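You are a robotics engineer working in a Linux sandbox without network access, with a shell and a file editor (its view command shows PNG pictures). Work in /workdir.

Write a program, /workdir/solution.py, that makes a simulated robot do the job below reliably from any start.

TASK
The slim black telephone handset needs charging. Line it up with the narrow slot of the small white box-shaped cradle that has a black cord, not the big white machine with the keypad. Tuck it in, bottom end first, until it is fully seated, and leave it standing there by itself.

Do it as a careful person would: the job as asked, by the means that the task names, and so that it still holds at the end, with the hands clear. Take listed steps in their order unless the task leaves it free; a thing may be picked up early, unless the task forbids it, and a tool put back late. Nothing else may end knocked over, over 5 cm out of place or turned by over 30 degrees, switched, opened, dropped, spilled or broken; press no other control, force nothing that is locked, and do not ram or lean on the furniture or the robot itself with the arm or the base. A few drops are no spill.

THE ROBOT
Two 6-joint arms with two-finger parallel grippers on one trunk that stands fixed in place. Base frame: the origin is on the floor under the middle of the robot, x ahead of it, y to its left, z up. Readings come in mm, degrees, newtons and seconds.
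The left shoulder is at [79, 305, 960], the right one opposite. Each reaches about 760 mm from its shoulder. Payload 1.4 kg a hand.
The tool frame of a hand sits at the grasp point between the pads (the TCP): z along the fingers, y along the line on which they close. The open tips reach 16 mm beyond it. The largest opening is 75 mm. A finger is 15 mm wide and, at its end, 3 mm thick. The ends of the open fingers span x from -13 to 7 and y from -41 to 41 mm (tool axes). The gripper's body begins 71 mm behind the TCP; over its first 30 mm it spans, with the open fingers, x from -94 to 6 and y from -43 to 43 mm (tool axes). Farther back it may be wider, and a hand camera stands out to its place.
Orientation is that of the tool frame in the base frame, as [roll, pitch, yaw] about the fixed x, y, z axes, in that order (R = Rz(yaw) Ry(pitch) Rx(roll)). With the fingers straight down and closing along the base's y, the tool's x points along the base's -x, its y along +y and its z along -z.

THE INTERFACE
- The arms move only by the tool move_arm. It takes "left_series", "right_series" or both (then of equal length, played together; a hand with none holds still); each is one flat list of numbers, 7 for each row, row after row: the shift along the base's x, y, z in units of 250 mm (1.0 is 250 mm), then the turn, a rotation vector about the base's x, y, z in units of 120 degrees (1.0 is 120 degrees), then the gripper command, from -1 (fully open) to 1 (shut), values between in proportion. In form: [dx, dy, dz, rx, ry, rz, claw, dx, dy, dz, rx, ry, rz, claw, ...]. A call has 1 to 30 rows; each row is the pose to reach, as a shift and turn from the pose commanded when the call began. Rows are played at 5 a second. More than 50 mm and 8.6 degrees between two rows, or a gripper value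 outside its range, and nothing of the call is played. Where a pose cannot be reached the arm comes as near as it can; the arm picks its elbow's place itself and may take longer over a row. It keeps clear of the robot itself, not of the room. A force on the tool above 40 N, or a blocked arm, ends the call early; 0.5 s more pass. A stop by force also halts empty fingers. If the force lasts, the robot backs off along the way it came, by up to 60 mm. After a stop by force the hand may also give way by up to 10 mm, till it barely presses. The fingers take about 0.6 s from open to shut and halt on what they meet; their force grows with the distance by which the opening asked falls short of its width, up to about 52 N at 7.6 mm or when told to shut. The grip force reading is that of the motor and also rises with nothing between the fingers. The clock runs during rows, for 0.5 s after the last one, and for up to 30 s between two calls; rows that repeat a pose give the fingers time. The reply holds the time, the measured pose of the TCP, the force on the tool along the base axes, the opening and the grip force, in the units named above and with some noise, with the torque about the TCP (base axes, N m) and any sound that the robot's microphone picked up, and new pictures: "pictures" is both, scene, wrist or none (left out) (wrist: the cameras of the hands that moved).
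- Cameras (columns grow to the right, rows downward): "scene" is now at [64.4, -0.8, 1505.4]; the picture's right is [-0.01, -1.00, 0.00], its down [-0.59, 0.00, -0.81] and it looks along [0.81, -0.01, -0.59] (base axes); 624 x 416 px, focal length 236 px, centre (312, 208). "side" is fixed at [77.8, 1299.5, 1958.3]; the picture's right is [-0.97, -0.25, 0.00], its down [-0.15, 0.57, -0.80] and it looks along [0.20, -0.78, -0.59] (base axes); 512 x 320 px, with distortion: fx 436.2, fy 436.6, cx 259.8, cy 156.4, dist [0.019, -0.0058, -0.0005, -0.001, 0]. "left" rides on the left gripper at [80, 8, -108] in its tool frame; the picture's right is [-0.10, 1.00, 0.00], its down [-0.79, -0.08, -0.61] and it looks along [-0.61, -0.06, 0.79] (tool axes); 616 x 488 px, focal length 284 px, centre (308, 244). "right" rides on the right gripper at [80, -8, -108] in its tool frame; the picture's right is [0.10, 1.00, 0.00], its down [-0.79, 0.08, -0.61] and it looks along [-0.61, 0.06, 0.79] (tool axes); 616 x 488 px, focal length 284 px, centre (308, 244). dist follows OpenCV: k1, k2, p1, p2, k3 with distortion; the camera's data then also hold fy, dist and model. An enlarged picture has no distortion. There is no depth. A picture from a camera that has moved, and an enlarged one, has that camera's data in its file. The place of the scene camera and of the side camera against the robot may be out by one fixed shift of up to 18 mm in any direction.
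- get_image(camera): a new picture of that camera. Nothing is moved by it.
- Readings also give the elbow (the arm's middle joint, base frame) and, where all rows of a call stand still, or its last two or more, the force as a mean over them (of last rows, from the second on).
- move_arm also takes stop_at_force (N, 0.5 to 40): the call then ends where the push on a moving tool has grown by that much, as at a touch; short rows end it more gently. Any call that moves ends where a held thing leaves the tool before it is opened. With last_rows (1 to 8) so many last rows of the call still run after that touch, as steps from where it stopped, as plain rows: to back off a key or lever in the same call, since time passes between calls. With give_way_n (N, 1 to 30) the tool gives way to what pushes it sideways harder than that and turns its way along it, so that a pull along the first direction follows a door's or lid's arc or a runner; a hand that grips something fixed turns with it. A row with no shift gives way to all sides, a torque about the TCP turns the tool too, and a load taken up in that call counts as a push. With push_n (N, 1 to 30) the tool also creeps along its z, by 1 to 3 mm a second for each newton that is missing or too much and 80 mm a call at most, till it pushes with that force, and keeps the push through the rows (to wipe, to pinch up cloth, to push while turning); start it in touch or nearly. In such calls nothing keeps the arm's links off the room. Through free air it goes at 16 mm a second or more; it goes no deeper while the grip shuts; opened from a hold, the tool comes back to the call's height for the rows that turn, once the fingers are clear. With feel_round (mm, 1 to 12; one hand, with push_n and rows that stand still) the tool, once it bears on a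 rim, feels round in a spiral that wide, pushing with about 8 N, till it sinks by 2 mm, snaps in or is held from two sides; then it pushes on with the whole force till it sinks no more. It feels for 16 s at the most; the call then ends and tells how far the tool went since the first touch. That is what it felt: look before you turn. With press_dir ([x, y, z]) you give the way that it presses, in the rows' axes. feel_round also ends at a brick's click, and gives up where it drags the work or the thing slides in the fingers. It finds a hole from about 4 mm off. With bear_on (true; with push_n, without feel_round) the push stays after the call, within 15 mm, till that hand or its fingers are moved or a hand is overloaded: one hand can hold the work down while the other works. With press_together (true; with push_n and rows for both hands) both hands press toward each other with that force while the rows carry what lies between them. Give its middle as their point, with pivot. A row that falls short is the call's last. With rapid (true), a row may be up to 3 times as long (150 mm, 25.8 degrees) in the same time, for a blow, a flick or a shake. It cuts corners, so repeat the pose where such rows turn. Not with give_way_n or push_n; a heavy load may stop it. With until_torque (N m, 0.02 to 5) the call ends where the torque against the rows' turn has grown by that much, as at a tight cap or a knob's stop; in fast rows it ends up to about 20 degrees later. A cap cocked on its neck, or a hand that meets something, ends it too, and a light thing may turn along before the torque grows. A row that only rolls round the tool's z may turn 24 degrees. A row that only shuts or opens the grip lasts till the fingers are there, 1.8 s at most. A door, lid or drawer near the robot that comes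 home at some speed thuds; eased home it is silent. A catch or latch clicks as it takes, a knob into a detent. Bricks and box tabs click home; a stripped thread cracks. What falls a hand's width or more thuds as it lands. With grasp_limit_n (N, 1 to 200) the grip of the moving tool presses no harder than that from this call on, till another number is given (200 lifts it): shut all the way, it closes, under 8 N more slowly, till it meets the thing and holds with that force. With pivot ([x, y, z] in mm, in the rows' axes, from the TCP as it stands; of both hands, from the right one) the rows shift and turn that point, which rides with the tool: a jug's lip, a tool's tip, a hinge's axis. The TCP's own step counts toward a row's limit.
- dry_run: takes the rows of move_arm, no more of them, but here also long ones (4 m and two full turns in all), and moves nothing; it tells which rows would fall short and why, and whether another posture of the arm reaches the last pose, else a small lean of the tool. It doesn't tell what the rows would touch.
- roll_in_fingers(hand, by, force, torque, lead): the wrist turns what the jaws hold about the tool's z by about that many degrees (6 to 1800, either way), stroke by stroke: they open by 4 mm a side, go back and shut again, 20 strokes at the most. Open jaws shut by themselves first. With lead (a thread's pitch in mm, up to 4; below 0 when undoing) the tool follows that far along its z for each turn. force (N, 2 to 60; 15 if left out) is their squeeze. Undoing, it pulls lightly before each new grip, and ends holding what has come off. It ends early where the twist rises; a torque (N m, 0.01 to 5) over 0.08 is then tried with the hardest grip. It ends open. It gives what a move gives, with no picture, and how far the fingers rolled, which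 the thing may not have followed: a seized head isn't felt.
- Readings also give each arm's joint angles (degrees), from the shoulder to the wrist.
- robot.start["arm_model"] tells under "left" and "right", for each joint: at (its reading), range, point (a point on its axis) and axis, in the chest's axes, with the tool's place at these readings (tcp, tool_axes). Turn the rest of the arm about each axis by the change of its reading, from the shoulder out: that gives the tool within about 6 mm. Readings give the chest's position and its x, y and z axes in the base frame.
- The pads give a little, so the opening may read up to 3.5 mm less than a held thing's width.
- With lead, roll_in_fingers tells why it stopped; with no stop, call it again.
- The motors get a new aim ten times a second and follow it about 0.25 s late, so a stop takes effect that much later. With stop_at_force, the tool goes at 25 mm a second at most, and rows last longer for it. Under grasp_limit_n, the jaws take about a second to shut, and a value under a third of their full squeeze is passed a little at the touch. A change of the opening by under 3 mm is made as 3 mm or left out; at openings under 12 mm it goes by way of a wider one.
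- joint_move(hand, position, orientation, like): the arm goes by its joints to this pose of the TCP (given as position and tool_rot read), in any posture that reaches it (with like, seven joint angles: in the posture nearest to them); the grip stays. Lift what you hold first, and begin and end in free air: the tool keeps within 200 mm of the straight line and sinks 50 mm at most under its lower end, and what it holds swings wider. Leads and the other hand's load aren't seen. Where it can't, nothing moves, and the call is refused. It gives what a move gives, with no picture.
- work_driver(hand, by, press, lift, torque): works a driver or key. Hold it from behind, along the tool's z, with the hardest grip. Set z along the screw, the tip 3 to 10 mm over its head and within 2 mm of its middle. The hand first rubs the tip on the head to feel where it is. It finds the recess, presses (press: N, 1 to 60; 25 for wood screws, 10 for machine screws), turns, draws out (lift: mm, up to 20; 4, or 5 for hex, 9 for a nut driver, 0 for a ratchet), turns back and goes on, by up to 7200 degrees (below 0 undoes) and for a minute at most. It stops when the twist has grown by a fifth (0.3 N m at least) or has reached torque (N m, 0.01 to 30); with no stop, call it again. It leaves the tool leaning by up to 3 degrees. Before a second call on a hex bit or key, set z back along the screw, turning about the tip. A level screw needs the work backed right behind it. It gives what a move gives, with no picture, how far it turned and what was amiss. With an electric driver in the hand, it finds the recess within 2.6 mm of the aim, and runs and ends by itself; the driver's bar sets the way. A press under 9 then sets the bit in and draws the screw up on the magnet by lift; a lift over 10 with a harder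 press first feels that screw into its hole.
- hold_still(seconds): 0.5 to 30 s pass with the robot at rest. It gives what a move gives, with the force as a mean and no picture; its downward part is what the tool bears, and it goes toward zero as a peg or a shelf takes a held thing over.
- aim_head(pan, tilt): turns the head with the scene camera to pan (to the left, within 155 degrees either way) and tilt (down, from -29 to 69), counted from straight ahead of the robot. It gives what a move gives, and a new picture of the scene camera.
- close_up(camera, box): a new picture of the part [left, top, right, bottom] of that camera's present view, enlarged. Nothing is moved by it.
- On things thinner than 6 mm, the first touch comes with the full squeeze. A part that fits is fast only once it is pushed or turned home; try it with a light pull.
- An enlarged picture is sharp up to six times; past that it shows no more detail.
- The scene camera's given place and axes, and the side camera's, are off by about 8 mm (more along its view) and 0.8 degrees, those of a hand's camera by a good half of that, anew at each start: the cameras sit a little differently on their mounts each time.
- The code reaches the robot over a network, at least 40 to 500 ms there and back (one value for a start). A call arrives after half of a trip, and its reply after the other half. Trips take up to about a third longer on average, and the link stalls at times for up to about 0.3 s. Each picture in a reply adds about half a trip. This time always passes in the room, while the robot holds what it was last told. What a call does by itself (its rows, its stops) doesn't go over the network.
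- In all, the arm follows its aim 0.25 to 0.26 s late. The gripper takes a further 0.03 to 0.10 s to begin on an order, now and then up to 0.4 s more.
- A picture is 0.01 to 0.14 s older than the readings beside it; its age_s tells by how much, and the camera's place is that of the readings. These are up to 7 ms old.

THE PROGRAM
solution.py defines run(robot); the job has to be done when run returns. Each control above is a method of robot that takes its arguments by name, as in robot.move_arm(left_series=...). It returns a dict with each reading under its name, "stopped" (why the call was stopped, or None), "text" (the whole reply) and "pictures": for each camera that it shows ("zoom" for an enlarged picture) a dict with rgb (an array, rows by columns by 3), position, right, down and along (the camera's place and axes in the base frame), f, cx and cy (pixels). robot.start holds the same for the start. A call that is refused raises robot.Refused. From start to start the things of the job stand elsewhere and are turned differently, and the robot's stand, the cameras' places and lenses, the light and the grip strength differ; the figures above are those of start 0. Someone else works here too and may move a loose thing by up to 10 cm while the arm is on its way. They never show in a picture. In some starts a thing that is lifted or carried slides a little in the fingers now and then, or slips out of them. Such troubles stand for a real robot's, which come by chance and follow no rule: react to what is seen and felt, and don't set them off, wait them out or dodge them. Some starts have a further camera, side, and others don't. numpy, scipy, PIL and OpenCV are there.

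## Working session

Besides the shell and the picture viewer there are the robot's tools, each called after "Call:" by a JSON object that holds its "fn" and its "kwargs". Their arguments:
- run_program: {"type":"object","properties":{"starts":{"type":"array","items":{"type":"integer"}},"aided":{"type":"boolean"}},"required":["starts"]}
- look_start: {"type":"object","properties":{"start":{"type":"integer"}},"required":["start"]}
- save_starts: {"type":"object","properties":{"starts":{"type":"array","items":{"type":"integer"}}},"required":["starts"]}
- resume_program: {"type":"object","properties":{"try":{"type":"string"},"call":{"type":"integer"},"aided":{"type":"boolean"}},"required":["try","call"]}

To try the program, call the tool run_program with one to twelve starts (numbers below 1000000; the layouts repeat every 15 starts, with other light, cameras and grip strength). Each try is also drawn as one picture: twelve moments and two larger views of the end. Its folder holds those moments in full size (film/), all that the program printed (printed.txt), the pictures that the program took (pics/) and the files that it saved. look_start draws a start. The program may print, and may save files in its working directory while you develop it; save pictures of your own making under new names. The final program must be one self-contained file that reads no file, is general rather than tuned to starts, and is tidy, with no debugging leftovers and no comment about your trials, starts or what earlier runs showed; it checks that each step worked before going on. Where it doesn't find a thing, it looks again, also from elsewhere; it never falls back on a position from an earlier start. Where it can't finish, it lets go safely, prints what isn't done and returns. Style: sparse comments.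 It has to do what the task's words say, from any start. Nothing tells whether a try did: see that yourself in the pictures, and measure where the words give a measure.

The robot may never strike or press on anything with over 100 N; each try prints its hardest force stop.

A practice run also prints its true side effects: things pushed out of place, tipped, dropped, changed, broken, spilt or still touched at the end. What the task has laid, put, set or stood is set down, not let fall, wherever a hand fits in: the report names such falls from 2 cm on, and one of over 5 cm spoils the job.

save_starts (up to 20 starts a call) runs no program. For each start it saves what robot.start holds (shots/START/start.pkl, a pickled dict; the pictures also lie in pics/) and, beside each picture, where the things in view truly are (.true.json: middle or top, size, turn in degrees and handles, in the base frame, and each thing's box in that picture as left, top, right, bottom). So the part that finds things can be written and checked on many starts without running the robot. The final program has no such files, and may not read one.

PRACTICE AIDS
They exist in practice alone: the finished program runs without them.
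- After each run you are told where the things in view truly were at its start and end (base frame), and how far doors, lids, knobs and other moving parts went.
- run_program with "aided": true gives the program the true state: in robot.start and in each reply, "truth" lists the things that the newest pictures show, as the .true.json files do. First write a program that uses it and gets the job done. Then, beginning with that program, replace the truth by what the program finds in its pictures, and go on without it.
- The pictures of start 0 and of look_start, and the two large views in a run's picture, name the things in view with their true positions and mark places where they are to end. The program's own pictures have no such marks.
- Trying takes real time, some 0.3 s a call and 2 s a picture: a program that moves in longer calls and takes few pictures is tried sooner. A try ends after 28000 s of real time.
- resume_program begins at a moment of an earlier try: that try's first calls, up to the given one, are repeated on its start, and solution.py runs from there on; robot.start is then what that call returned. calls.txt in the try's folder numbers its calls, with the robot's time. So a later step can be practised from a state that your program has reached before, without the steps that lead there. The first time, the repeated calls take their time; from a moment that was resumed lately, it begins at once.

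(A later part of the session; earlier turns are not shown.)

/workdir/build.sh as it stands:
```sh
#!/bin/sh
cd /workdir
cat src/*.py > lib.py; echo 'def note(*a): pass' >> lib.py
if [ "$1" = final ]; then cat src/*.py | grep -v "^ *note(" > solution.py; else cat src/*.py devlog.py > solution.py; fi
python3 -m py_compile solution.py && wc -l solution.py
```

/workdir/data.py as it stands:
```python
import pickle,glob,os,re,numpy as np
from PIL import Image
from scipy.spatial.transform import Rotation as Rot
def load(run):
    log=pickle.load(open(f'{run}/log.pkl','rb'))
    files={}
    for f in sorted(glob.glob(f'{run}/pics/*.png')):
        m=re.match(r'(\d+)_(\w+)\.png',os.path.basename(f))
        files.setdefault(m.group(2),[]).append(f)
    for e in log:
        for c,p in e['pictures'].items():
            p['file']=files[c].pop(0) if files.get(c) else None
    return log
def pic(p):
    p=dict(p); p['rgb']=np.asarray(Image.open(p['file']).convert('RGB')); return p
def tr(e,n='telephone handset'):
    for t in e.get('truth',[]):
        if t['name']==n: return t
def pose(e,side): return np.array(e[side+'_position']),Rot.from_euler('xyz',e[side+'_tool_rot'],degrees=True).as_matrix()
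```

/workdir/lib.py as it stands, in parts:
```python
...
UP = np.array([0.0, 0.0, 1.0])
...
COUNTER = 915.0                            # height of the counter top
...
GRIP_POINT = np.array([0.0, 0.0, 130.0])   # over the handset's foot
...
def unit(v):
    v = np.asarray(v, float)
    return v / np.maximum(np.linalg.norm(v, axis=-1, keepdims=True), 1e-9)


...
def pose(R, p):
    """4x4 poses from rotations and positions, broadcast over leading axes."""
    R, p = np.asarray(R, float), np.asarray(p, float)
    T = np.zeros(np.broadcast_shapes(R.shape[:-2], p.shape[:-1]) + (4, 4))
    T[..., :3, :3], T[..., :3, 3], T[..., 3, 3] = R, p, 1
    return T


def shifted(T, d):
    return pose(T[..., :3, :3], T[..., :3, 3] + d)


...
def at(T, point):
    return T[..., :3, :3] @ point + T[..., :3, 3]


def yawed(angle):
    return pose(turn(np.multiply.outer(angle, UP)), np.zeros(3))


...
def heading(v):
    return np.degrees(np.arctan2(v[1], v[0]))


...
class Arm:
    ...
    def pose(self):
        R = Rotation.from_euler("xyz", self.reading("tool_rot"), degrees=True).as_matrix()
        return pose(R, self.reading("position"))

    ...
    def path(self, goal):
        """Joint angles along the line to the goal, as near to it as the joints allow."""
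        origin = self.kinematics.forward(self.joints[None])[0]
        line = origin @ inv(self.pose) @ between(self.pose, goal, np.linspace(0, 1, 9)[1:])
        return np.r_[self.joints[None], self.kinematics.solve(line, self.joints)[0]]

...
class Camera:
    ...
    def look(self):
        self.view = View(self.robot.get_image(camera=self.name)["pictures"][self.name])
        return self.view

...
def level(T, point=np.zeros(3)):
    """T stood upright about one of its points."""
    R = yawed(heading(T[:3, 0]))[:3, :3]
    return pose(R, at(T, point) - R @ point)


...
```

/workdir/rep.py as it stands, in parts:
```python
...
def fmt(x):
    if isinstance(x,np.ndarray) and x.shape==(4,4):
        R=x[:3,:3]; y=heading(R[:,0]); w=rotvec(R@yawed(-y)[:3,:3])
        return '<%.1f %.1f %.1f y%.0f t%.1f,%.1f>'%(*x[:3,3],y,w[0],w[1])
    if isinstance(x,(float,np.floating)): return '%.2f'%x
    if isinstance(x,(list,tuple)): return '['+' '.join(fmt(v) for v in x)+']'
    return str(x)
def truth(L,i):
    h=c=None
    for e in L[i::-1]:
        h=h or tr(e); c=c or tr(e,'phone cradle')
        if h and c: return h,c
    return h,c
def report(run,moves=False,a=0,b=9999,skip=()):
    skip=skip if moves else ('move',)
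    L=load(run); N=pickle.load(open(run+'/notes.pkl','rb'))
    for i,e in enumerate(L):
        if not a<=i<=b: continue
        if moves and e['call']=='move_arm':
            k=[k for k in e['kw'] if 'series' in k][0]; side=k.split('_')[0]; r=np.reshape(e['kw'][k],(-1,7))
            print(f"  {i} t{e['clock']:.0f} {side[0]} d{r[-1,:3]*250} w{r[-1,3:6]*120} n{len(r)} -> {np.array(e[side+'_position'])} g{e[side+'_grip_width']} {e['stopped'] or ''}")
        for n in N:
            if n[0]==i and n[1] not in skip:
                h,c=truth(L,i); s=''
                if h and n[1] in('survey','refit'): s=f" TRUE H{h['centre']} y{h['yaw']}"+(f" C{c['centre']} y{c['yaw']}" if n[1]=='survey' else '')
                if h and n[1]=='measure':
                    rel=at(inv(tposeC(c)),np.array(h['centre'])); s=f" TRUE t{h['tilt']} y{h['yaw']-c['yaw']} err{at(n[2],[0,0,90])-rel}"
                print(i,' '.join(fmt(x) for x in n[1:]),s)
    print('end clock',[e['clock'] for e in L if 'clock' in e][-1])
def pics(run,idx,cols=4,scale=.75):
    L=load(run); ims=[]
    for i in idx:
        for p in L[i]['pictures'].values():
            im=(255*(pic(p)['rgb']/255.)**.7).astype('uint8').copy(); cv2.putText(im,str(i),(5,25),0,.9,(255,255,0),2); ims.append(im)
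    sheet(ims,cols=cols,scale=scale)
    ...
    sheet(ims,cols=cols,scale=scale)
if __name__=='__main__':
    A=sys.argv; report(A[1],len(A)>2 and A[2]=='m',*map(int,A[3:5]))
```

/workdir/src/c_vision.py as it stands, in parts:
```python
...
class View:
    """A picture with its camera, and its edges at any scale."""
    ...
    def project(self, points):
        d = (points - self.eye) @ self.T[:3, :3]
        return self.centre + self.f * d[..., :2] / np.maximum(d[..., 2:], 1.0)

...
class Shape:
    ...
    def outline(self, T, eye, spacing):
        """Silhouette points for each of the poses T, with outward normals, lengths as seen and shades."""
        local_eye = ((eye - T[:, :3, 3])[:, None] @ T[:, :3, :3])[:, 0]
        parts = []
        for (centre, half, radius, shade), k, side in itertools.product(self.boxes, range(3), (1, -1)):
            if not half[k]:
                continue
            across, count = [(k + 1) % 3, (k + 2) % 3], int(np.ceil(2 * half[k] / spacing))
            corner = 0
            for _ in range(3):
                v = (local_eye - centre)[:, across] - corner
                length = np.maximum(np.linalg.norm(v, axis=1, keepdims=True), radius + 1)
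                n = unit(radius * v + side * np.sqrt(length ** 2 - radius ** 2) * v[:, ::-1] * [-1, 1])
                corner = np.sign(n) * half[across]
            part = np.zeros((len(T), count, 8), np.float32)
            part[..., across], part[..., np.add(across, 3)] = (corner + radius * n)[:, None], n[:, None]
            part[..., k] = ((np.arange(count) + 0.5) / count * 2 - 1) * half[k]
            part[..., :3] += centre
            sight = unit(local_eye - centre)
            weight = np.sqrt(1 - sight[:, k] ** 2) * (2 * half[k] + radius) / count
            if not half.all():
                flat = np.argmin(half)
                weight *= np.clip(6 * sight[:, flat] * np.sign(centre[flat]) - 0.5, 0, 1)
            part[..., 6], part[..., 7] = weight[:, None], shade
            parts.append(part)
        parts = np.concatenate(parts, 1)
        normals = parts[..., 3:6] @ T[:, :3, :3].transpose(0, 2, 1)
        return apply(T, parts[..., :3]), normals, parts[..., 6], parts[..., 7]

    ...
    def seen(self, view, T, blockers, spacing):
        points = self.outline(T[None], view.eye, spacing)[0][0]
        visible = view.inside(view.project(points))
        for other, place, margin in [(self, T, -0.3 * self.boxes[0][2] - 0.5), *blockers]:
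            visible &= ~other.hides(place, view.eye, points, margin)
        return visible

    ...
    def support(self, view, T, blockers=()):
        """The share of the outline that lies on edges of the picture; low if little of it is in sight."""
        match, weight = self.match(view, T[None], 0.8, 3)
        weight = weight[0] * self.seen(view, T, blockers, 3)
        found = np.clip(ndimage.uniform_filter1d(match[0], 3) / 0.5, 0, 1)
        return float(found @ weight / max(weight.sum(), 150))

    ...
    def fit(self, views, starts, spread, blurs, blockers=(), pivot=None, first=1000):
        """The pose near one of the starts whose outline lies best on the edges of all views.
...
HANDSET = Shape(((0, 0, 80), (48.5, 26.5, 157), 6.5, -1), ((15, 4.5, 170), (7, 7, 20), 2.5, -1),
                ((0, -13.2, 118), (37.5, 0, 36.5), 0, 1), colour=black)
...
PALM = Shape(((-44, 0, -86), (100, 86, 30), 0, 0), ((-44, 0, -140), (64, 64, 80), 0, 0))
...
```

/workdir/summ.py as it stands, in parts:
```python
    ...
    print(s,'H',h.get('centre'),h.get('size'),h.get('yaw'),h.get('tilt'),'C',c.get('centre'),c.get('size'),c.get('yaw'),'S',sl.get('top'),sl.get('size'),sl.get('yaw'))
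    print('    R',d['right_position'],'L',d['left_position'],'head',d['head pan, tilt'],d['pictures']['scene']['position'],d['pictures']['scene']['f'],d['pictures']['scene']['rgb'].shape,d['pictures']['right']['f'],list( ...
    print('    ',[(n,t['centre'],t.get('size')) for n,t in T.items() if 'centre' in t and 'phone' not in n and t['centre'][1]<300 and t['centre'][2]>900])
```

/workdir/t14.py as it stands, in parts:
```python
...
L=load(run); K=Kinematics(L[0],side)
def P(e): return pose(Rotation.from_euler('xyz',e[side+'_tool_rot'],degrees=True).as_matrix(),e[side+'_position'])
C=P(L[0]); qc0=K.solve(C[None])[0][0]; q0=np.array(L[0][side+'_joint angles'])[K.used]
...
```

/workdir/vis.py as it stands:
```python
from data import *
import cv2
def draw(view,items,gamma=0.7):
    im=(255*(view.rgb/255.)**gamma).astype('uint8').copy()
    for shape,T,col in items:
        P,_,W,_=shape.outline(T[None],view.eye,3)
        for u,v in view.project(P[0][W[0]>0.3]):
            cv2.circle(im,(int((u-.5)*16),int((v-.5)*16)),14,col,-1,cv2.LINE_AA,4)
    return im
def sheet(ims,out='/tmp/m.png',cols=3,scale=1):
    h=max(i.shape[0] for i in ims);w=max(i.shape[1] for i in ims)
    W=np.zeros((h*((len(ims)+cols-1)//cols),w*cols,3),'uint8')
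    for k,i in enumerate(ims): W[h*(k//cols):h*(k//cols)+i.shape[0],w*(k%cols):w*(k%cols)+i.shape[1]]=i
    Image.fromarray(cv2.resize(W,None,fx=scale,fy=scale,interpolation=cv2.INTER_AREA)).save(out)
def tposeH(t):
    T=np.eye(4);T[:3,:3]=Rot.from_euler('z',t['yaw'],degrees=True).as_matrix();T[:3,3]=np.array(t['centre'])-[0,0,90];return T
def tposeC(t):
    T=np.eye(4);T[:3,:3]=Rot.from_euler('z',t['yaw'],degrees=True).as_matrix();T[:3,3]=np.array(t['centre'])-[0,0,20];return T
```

View /tmp/m1.png

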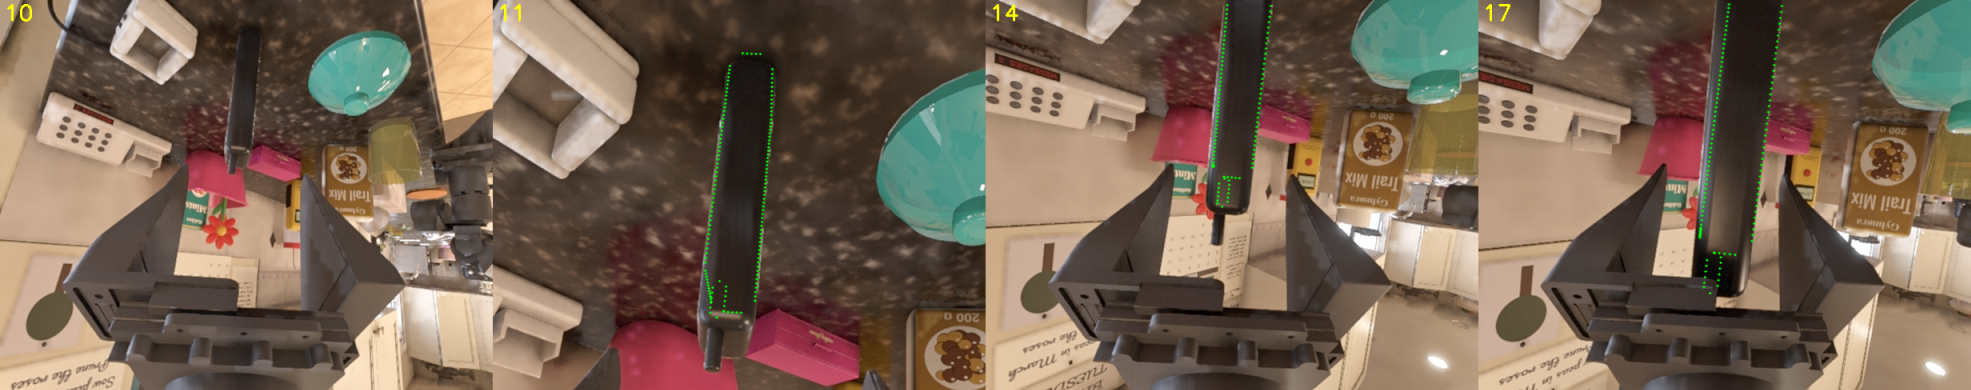

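View /tmp/m.png

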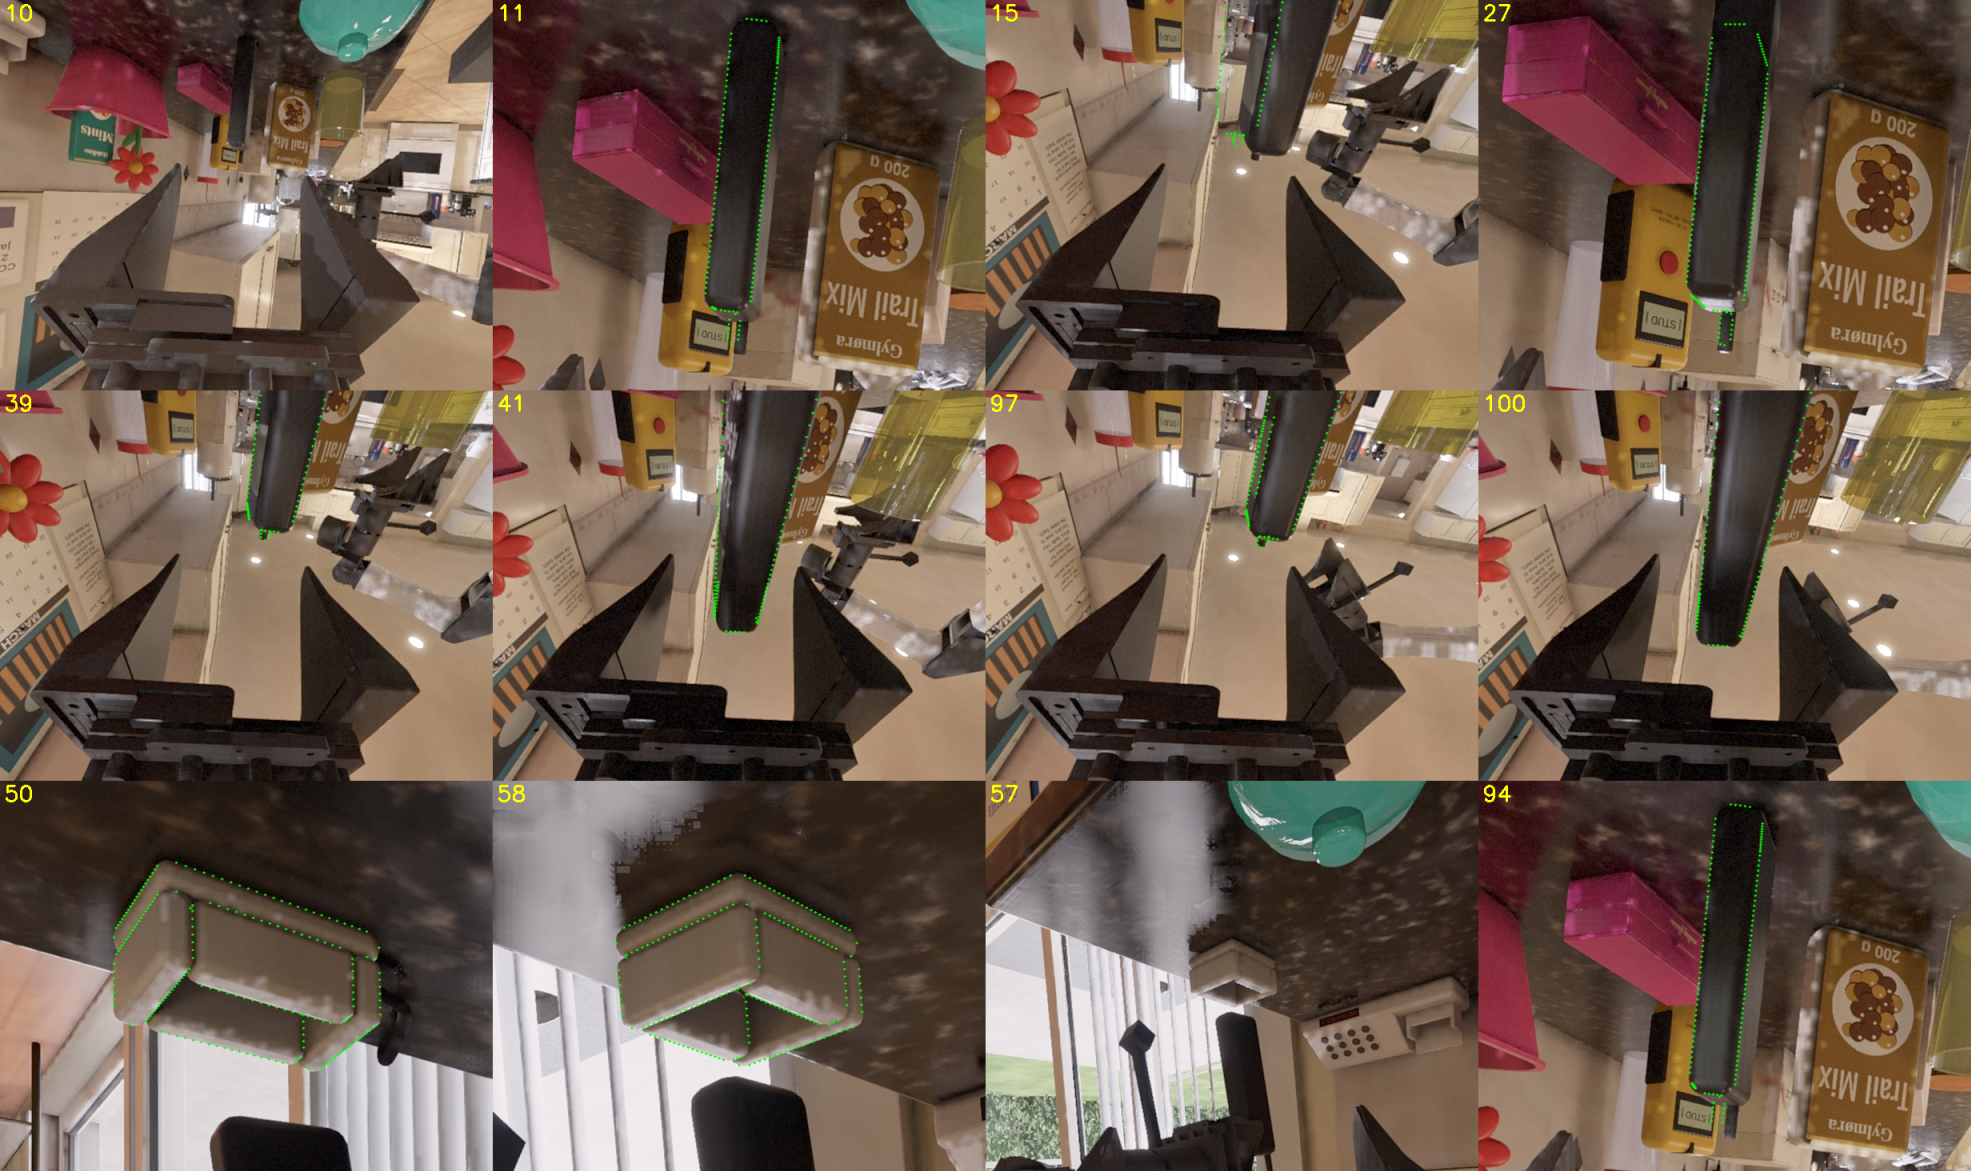

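```bash
cd /workdir && cat > t18.py <<'E'
from rep import *
import time
def P(e,side): return pose(Rotation.from_euler('xyz',e[side+'_tool_rot'],degrees=True).as_matrix(),e[side+'_position'])
def cases(pat):
    for run in sorted(glob.glob(pat)):
        if not os.path.exists(run+'/notes.pkl'): continue
        L=load(run); N=pickle.load(open(run+'/notes.pkl','rb')); st=L[0]
        for i,e in enumerate(L):
            if 'left_position' in e: st=e
            pl=[n for n in N if n[1]=='plan' and n[0]<=i]
            if e['call']=='get_image' and pl and e['kw']['camera']==pl[-1][2] and st[pl[-1][2]+'_grip_width']>70:
                side=pl[-1][2]; h,c=truth(L,i)
                if h['tilt']>5 or abs(h['centre'][2]-1005)>3: continue
                lh=[n[4] for n in N if n[1]=='locate' and n[2]=='scene' and n[3] and n[0]<=i][-1]
                lc=[n[4] for n in N if n[1]=='locate' and n[2]=='scene' and not n[3] and n[0]<=i][-1]
                s=unit(lh[:3,3]-np.array([64,0,1505])); H=level(shifted(lh,s*(lc[2,3]-lh[2,3])/s[2])); H[2,3]=COUNTER
                tool=P(st,side)
                if abs(heading(tool[:3,2])-heading(np.array(h['centre'])-tool[:3,3]))>70 and norm(np.array(h['centre'])[:2]-tool[:2,3])>40: continue
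                yield run,i,View(pic(e['pictures'][side])),H,tposeH(h),tool
def show(v,T,txt,S=None):
    S=S or HANDSET
    im=(255*(v.rgb/255.)**.65).astype('uint8').copy()
    Pn,_,W,_=S.outline(T[None],v.eye,3)
    for u,w in v.project(Pn[0][S.seen(v,T,(),3)&(W[0]>.3)]): cv2.circle(im,(int((u-.5)*16),int((w-.5)*16)),12,(0,255,0),-1,cv2.LINE_AA,4)
    u=int(np.clip(v.project(at(T,GRIP_POINT))[0],75,v.size[0]-75)); im=im[:380,u-75:u+75].copy()
    cv2.putText(im,txt,(2,372),0,.45,(255,255,0),1); return im
if __name__=='__main__':
  mode=sys.argv[1]; ims=[]
  for run,i,v,H,TH,tool in cases('runs/0*'):
    palm=[(PALM,tool,2)]; t0=time.time()
    sight=unit((at(H,GRIP_POINT)-v.eye)*(1,1,0))
    starts=[shifted(H,z*UP)@yawed(a) for z in (-15,0,15) for a in (0,180)]
    T=HANDSET.fit([v],starts,(12,12,3,5),(3,1.5,.8),palm,GRIP_POINT,3000)
    d=at(T,GRIP_POINT)-at(TH,GRIP_POINT); e=(d@sight,d@np.cross(UP,sight),d[2])
    print(run[5:],i,'range %d'%norm(at(TH,GRIP_POINT)-v.eye),'err %4d %4d %4d'%e,'yaw %4d'%heading((inv(TH)@T)[:3,0]),'prior %d'%((H-TH)[:3,3]@sight),fmt(HANDSET.support(v,T,palm)),fmt(time.time()-t0))
    ims.append(show(v,T,run[-2:]+':%d d%d'%(i,e[0])))
  sheet(ims,cols=13,scale=1)
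E
python3 - <<'E'
p='/workdir/src/c_vision.py'; s=open(p).read()
s=s.replace("weight = np.sqrt(1 - sight[:, k] ** 2) * (2 * half[k] + radius) / count","weight = np.sqrt(50 * (1 - sight[:, k] ** 2) * (2 * half[k] + radius)) / count")
open(p,'w').write(s)
E
./build.sh; python3 t18.py a
```

```text
884 solution.py
007_start20 10 range 259 err   12    8   35 yaw   -9 prior -5 0.97 1.03
007_start20 15 range 193 err   10    7   39 yaw   -3 prior -5 0.93 1.15
007_start23 10 range 269 err   10    0   -3 yaw    0 prior -6 0.99 1.09
007_start23 13 range 155 err   11   -2    3 yaw    2 prior -6 0.95 1.19
007_start23 16 range 113 err    6   -5    4 yaw    0 prior -6 1.00 1.00
007_start23 20 range 115 err    6    0    5 yaw    3 prior 3 0.99 1.01
007_start23 23 range 132 err    8   -3    4 yaw    6 prior -6 0.97 1.05
007_start23 128 range 271 err   14    0   -3 yaw    0 prior -6 0.99 0.87
007_start23 132 range 237 err   16    0   -3 yaw    1 prior -6 1.00 0.98
007_start23 134 range 149 err   10   -1    4 yaw    2 prior -6 0.97 0.93
007_start30 10 range 266 err   37    5    2 yaw    0 prior -2 0.94 1.12
007_start30 14 range 192 err    6    5   -9 yaw    7 prior -1 0.92 0.96
007_start30 18 range 223 err   30    5    5 yaw    1 prior -2 0.94 1.05
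007_start30 21 range 125 err   10    2   17 yaw    6 prior -1 0.98 0.95
007_start30 24 range 101 err   20    4   17 yaw   -2 prior -10 0.97 1.22
007_start30 28 range 103 err   15    1   20 yaw   -2 prior -6 1.00 1.13
008_start31 10 range 261 err    5    3   -1 yaw   -2 prior -1 0.89 0.87
008_start31 13 range 188 err    2    4    0 yaw   -2 prior -1 1.00 1.06
008_start31 16 range 129 err    0    5    1 yaw   -2 prior -1 1.00 1.16
008_start33 10 range 233 err    5  -11    0 yaw   -7 prior -3 0.95 1.11
008_start33 14 range 206 err   -4   -7    4 yaw   -3 prior -2 0.99 1.00
008_start33 26 range 232 err    7  -11    0 yaw   -7 prior -2 0.96 0.99
008_start33 29 range 155 err    3   -3   -1 yaw   -4 prior -3 0.99 1.05
008_start33 32 range 128 err    5    1    4 yaw  178 prior -2 1.00 0.99
008_start35 11 range 252 err    3    7   28 yaw  -10 prior 14 0.95 0.96
008_start35 15 range 173 err  -10    0   24 yaw  -15 prior 13 0.97 1.01
008_start35 18 range 130 err  -18   -1   20 yaw  -14 prior 14 1.00 0.98
008_start35 21 range 138 err  -11    1   30 yaw  161 prior 14 1.00 1.00
008_start38 10 range 262 err    3    0   -2 yaw    0 prior -3 0.99 0.92
008_start38 13 range 176 err   11   -4    0 yaw    4 prior -2 1.00 0.99
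008_start38 16 range 132 err    0   -1   -1 yaw    0 prior -1 1.00 1.05
010_start35 10 range 385 err   11    5   31 yaw  -10 prior 13 0.97 0.96
010_start35 13 range 177 err  -21    2   20 yaw  -14 prior 13 0.98 1.06
010_start35 15 range 134 err  -18    0   23 yaw   -7 prior 13 1.00 1.00
010_start35 18 range 143 err  -17    2   26 yaw  172 prior 13 1.00 1.05
010_start41 11 range 296 err  185  211  -14 yaw  -54 prior 185 0.00 0.88
010_start41 14 range 144 err  246  136  -14 yaw  -54 prior 246 0.00 1.02
010_start41 16 range 124 err  260  108  -14 yaw  -54 prior 260 0.00 0.96
010_start41 18 range 132 err  257  115  -14 yaw  -54 prior 257 0.00 1.00
010_start42 10 range 248 err   11   -5   -5 yaw    1 prior 14 0.91 0.96
010_start42 13 range 181 err    4   -9    0 yaw    1 prior 15 1.00 0.97
010_start42 15 range 130 err   21   -8    7 yaw  169 prior 15 0.89 0.92
010_start45 10 range 262 err   21    4  -21 yaw    0 prior 7 0.97 0.84
010_start45 14 range 154 err   12    5   15 yaw    7 prior 7 0.98 0.97
010_start45 17 range 119 err   13    4   15 yaw  176 prior 2 0.92 0.99
010_start47 9 range 296 err   15   -9   18 yaw    0 prior -6 0.97 0.94
010_start47 12 range 160 err    8  -17   21 yaw    0 prior -6 1.00 1.08
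010_start47 14 range 117 err   -1  -15   17 yaw    2 prior -6 1.00 0.93
010_start52 10 range 371 err    7   -6    8 yaw   -8 prior 10 0.90 0.87
010_start52 15 range 149 err    9    8   13 yaw   11 prior 6 0.86 1.07
010_start52 26 range 370 err   27   -9    5 yaw   -2 prior 9 0.91 0.90
010_start52 36 range 371 err   15   -9    2 yaw   -7 prior 10 0.85 0.90
010_start52 39 range 166 err    9    9   10 yaw   10 prior 6 0.91 1.07
010_start52 41 range 142 err   -3    1    6 yaw    0 prior 7 0.99 0.96
010_start52 93 range 372 err    3   -6    9 yaw   -3 prior 9 0.95 0.82
010_start52 97 range 151 err   -6    3    4 yaw    2 prior 5 0.85 0.95
010_start52 100 range 130 err   -3    1    7 yaw   -1 prior 7 1.00 0.94
```

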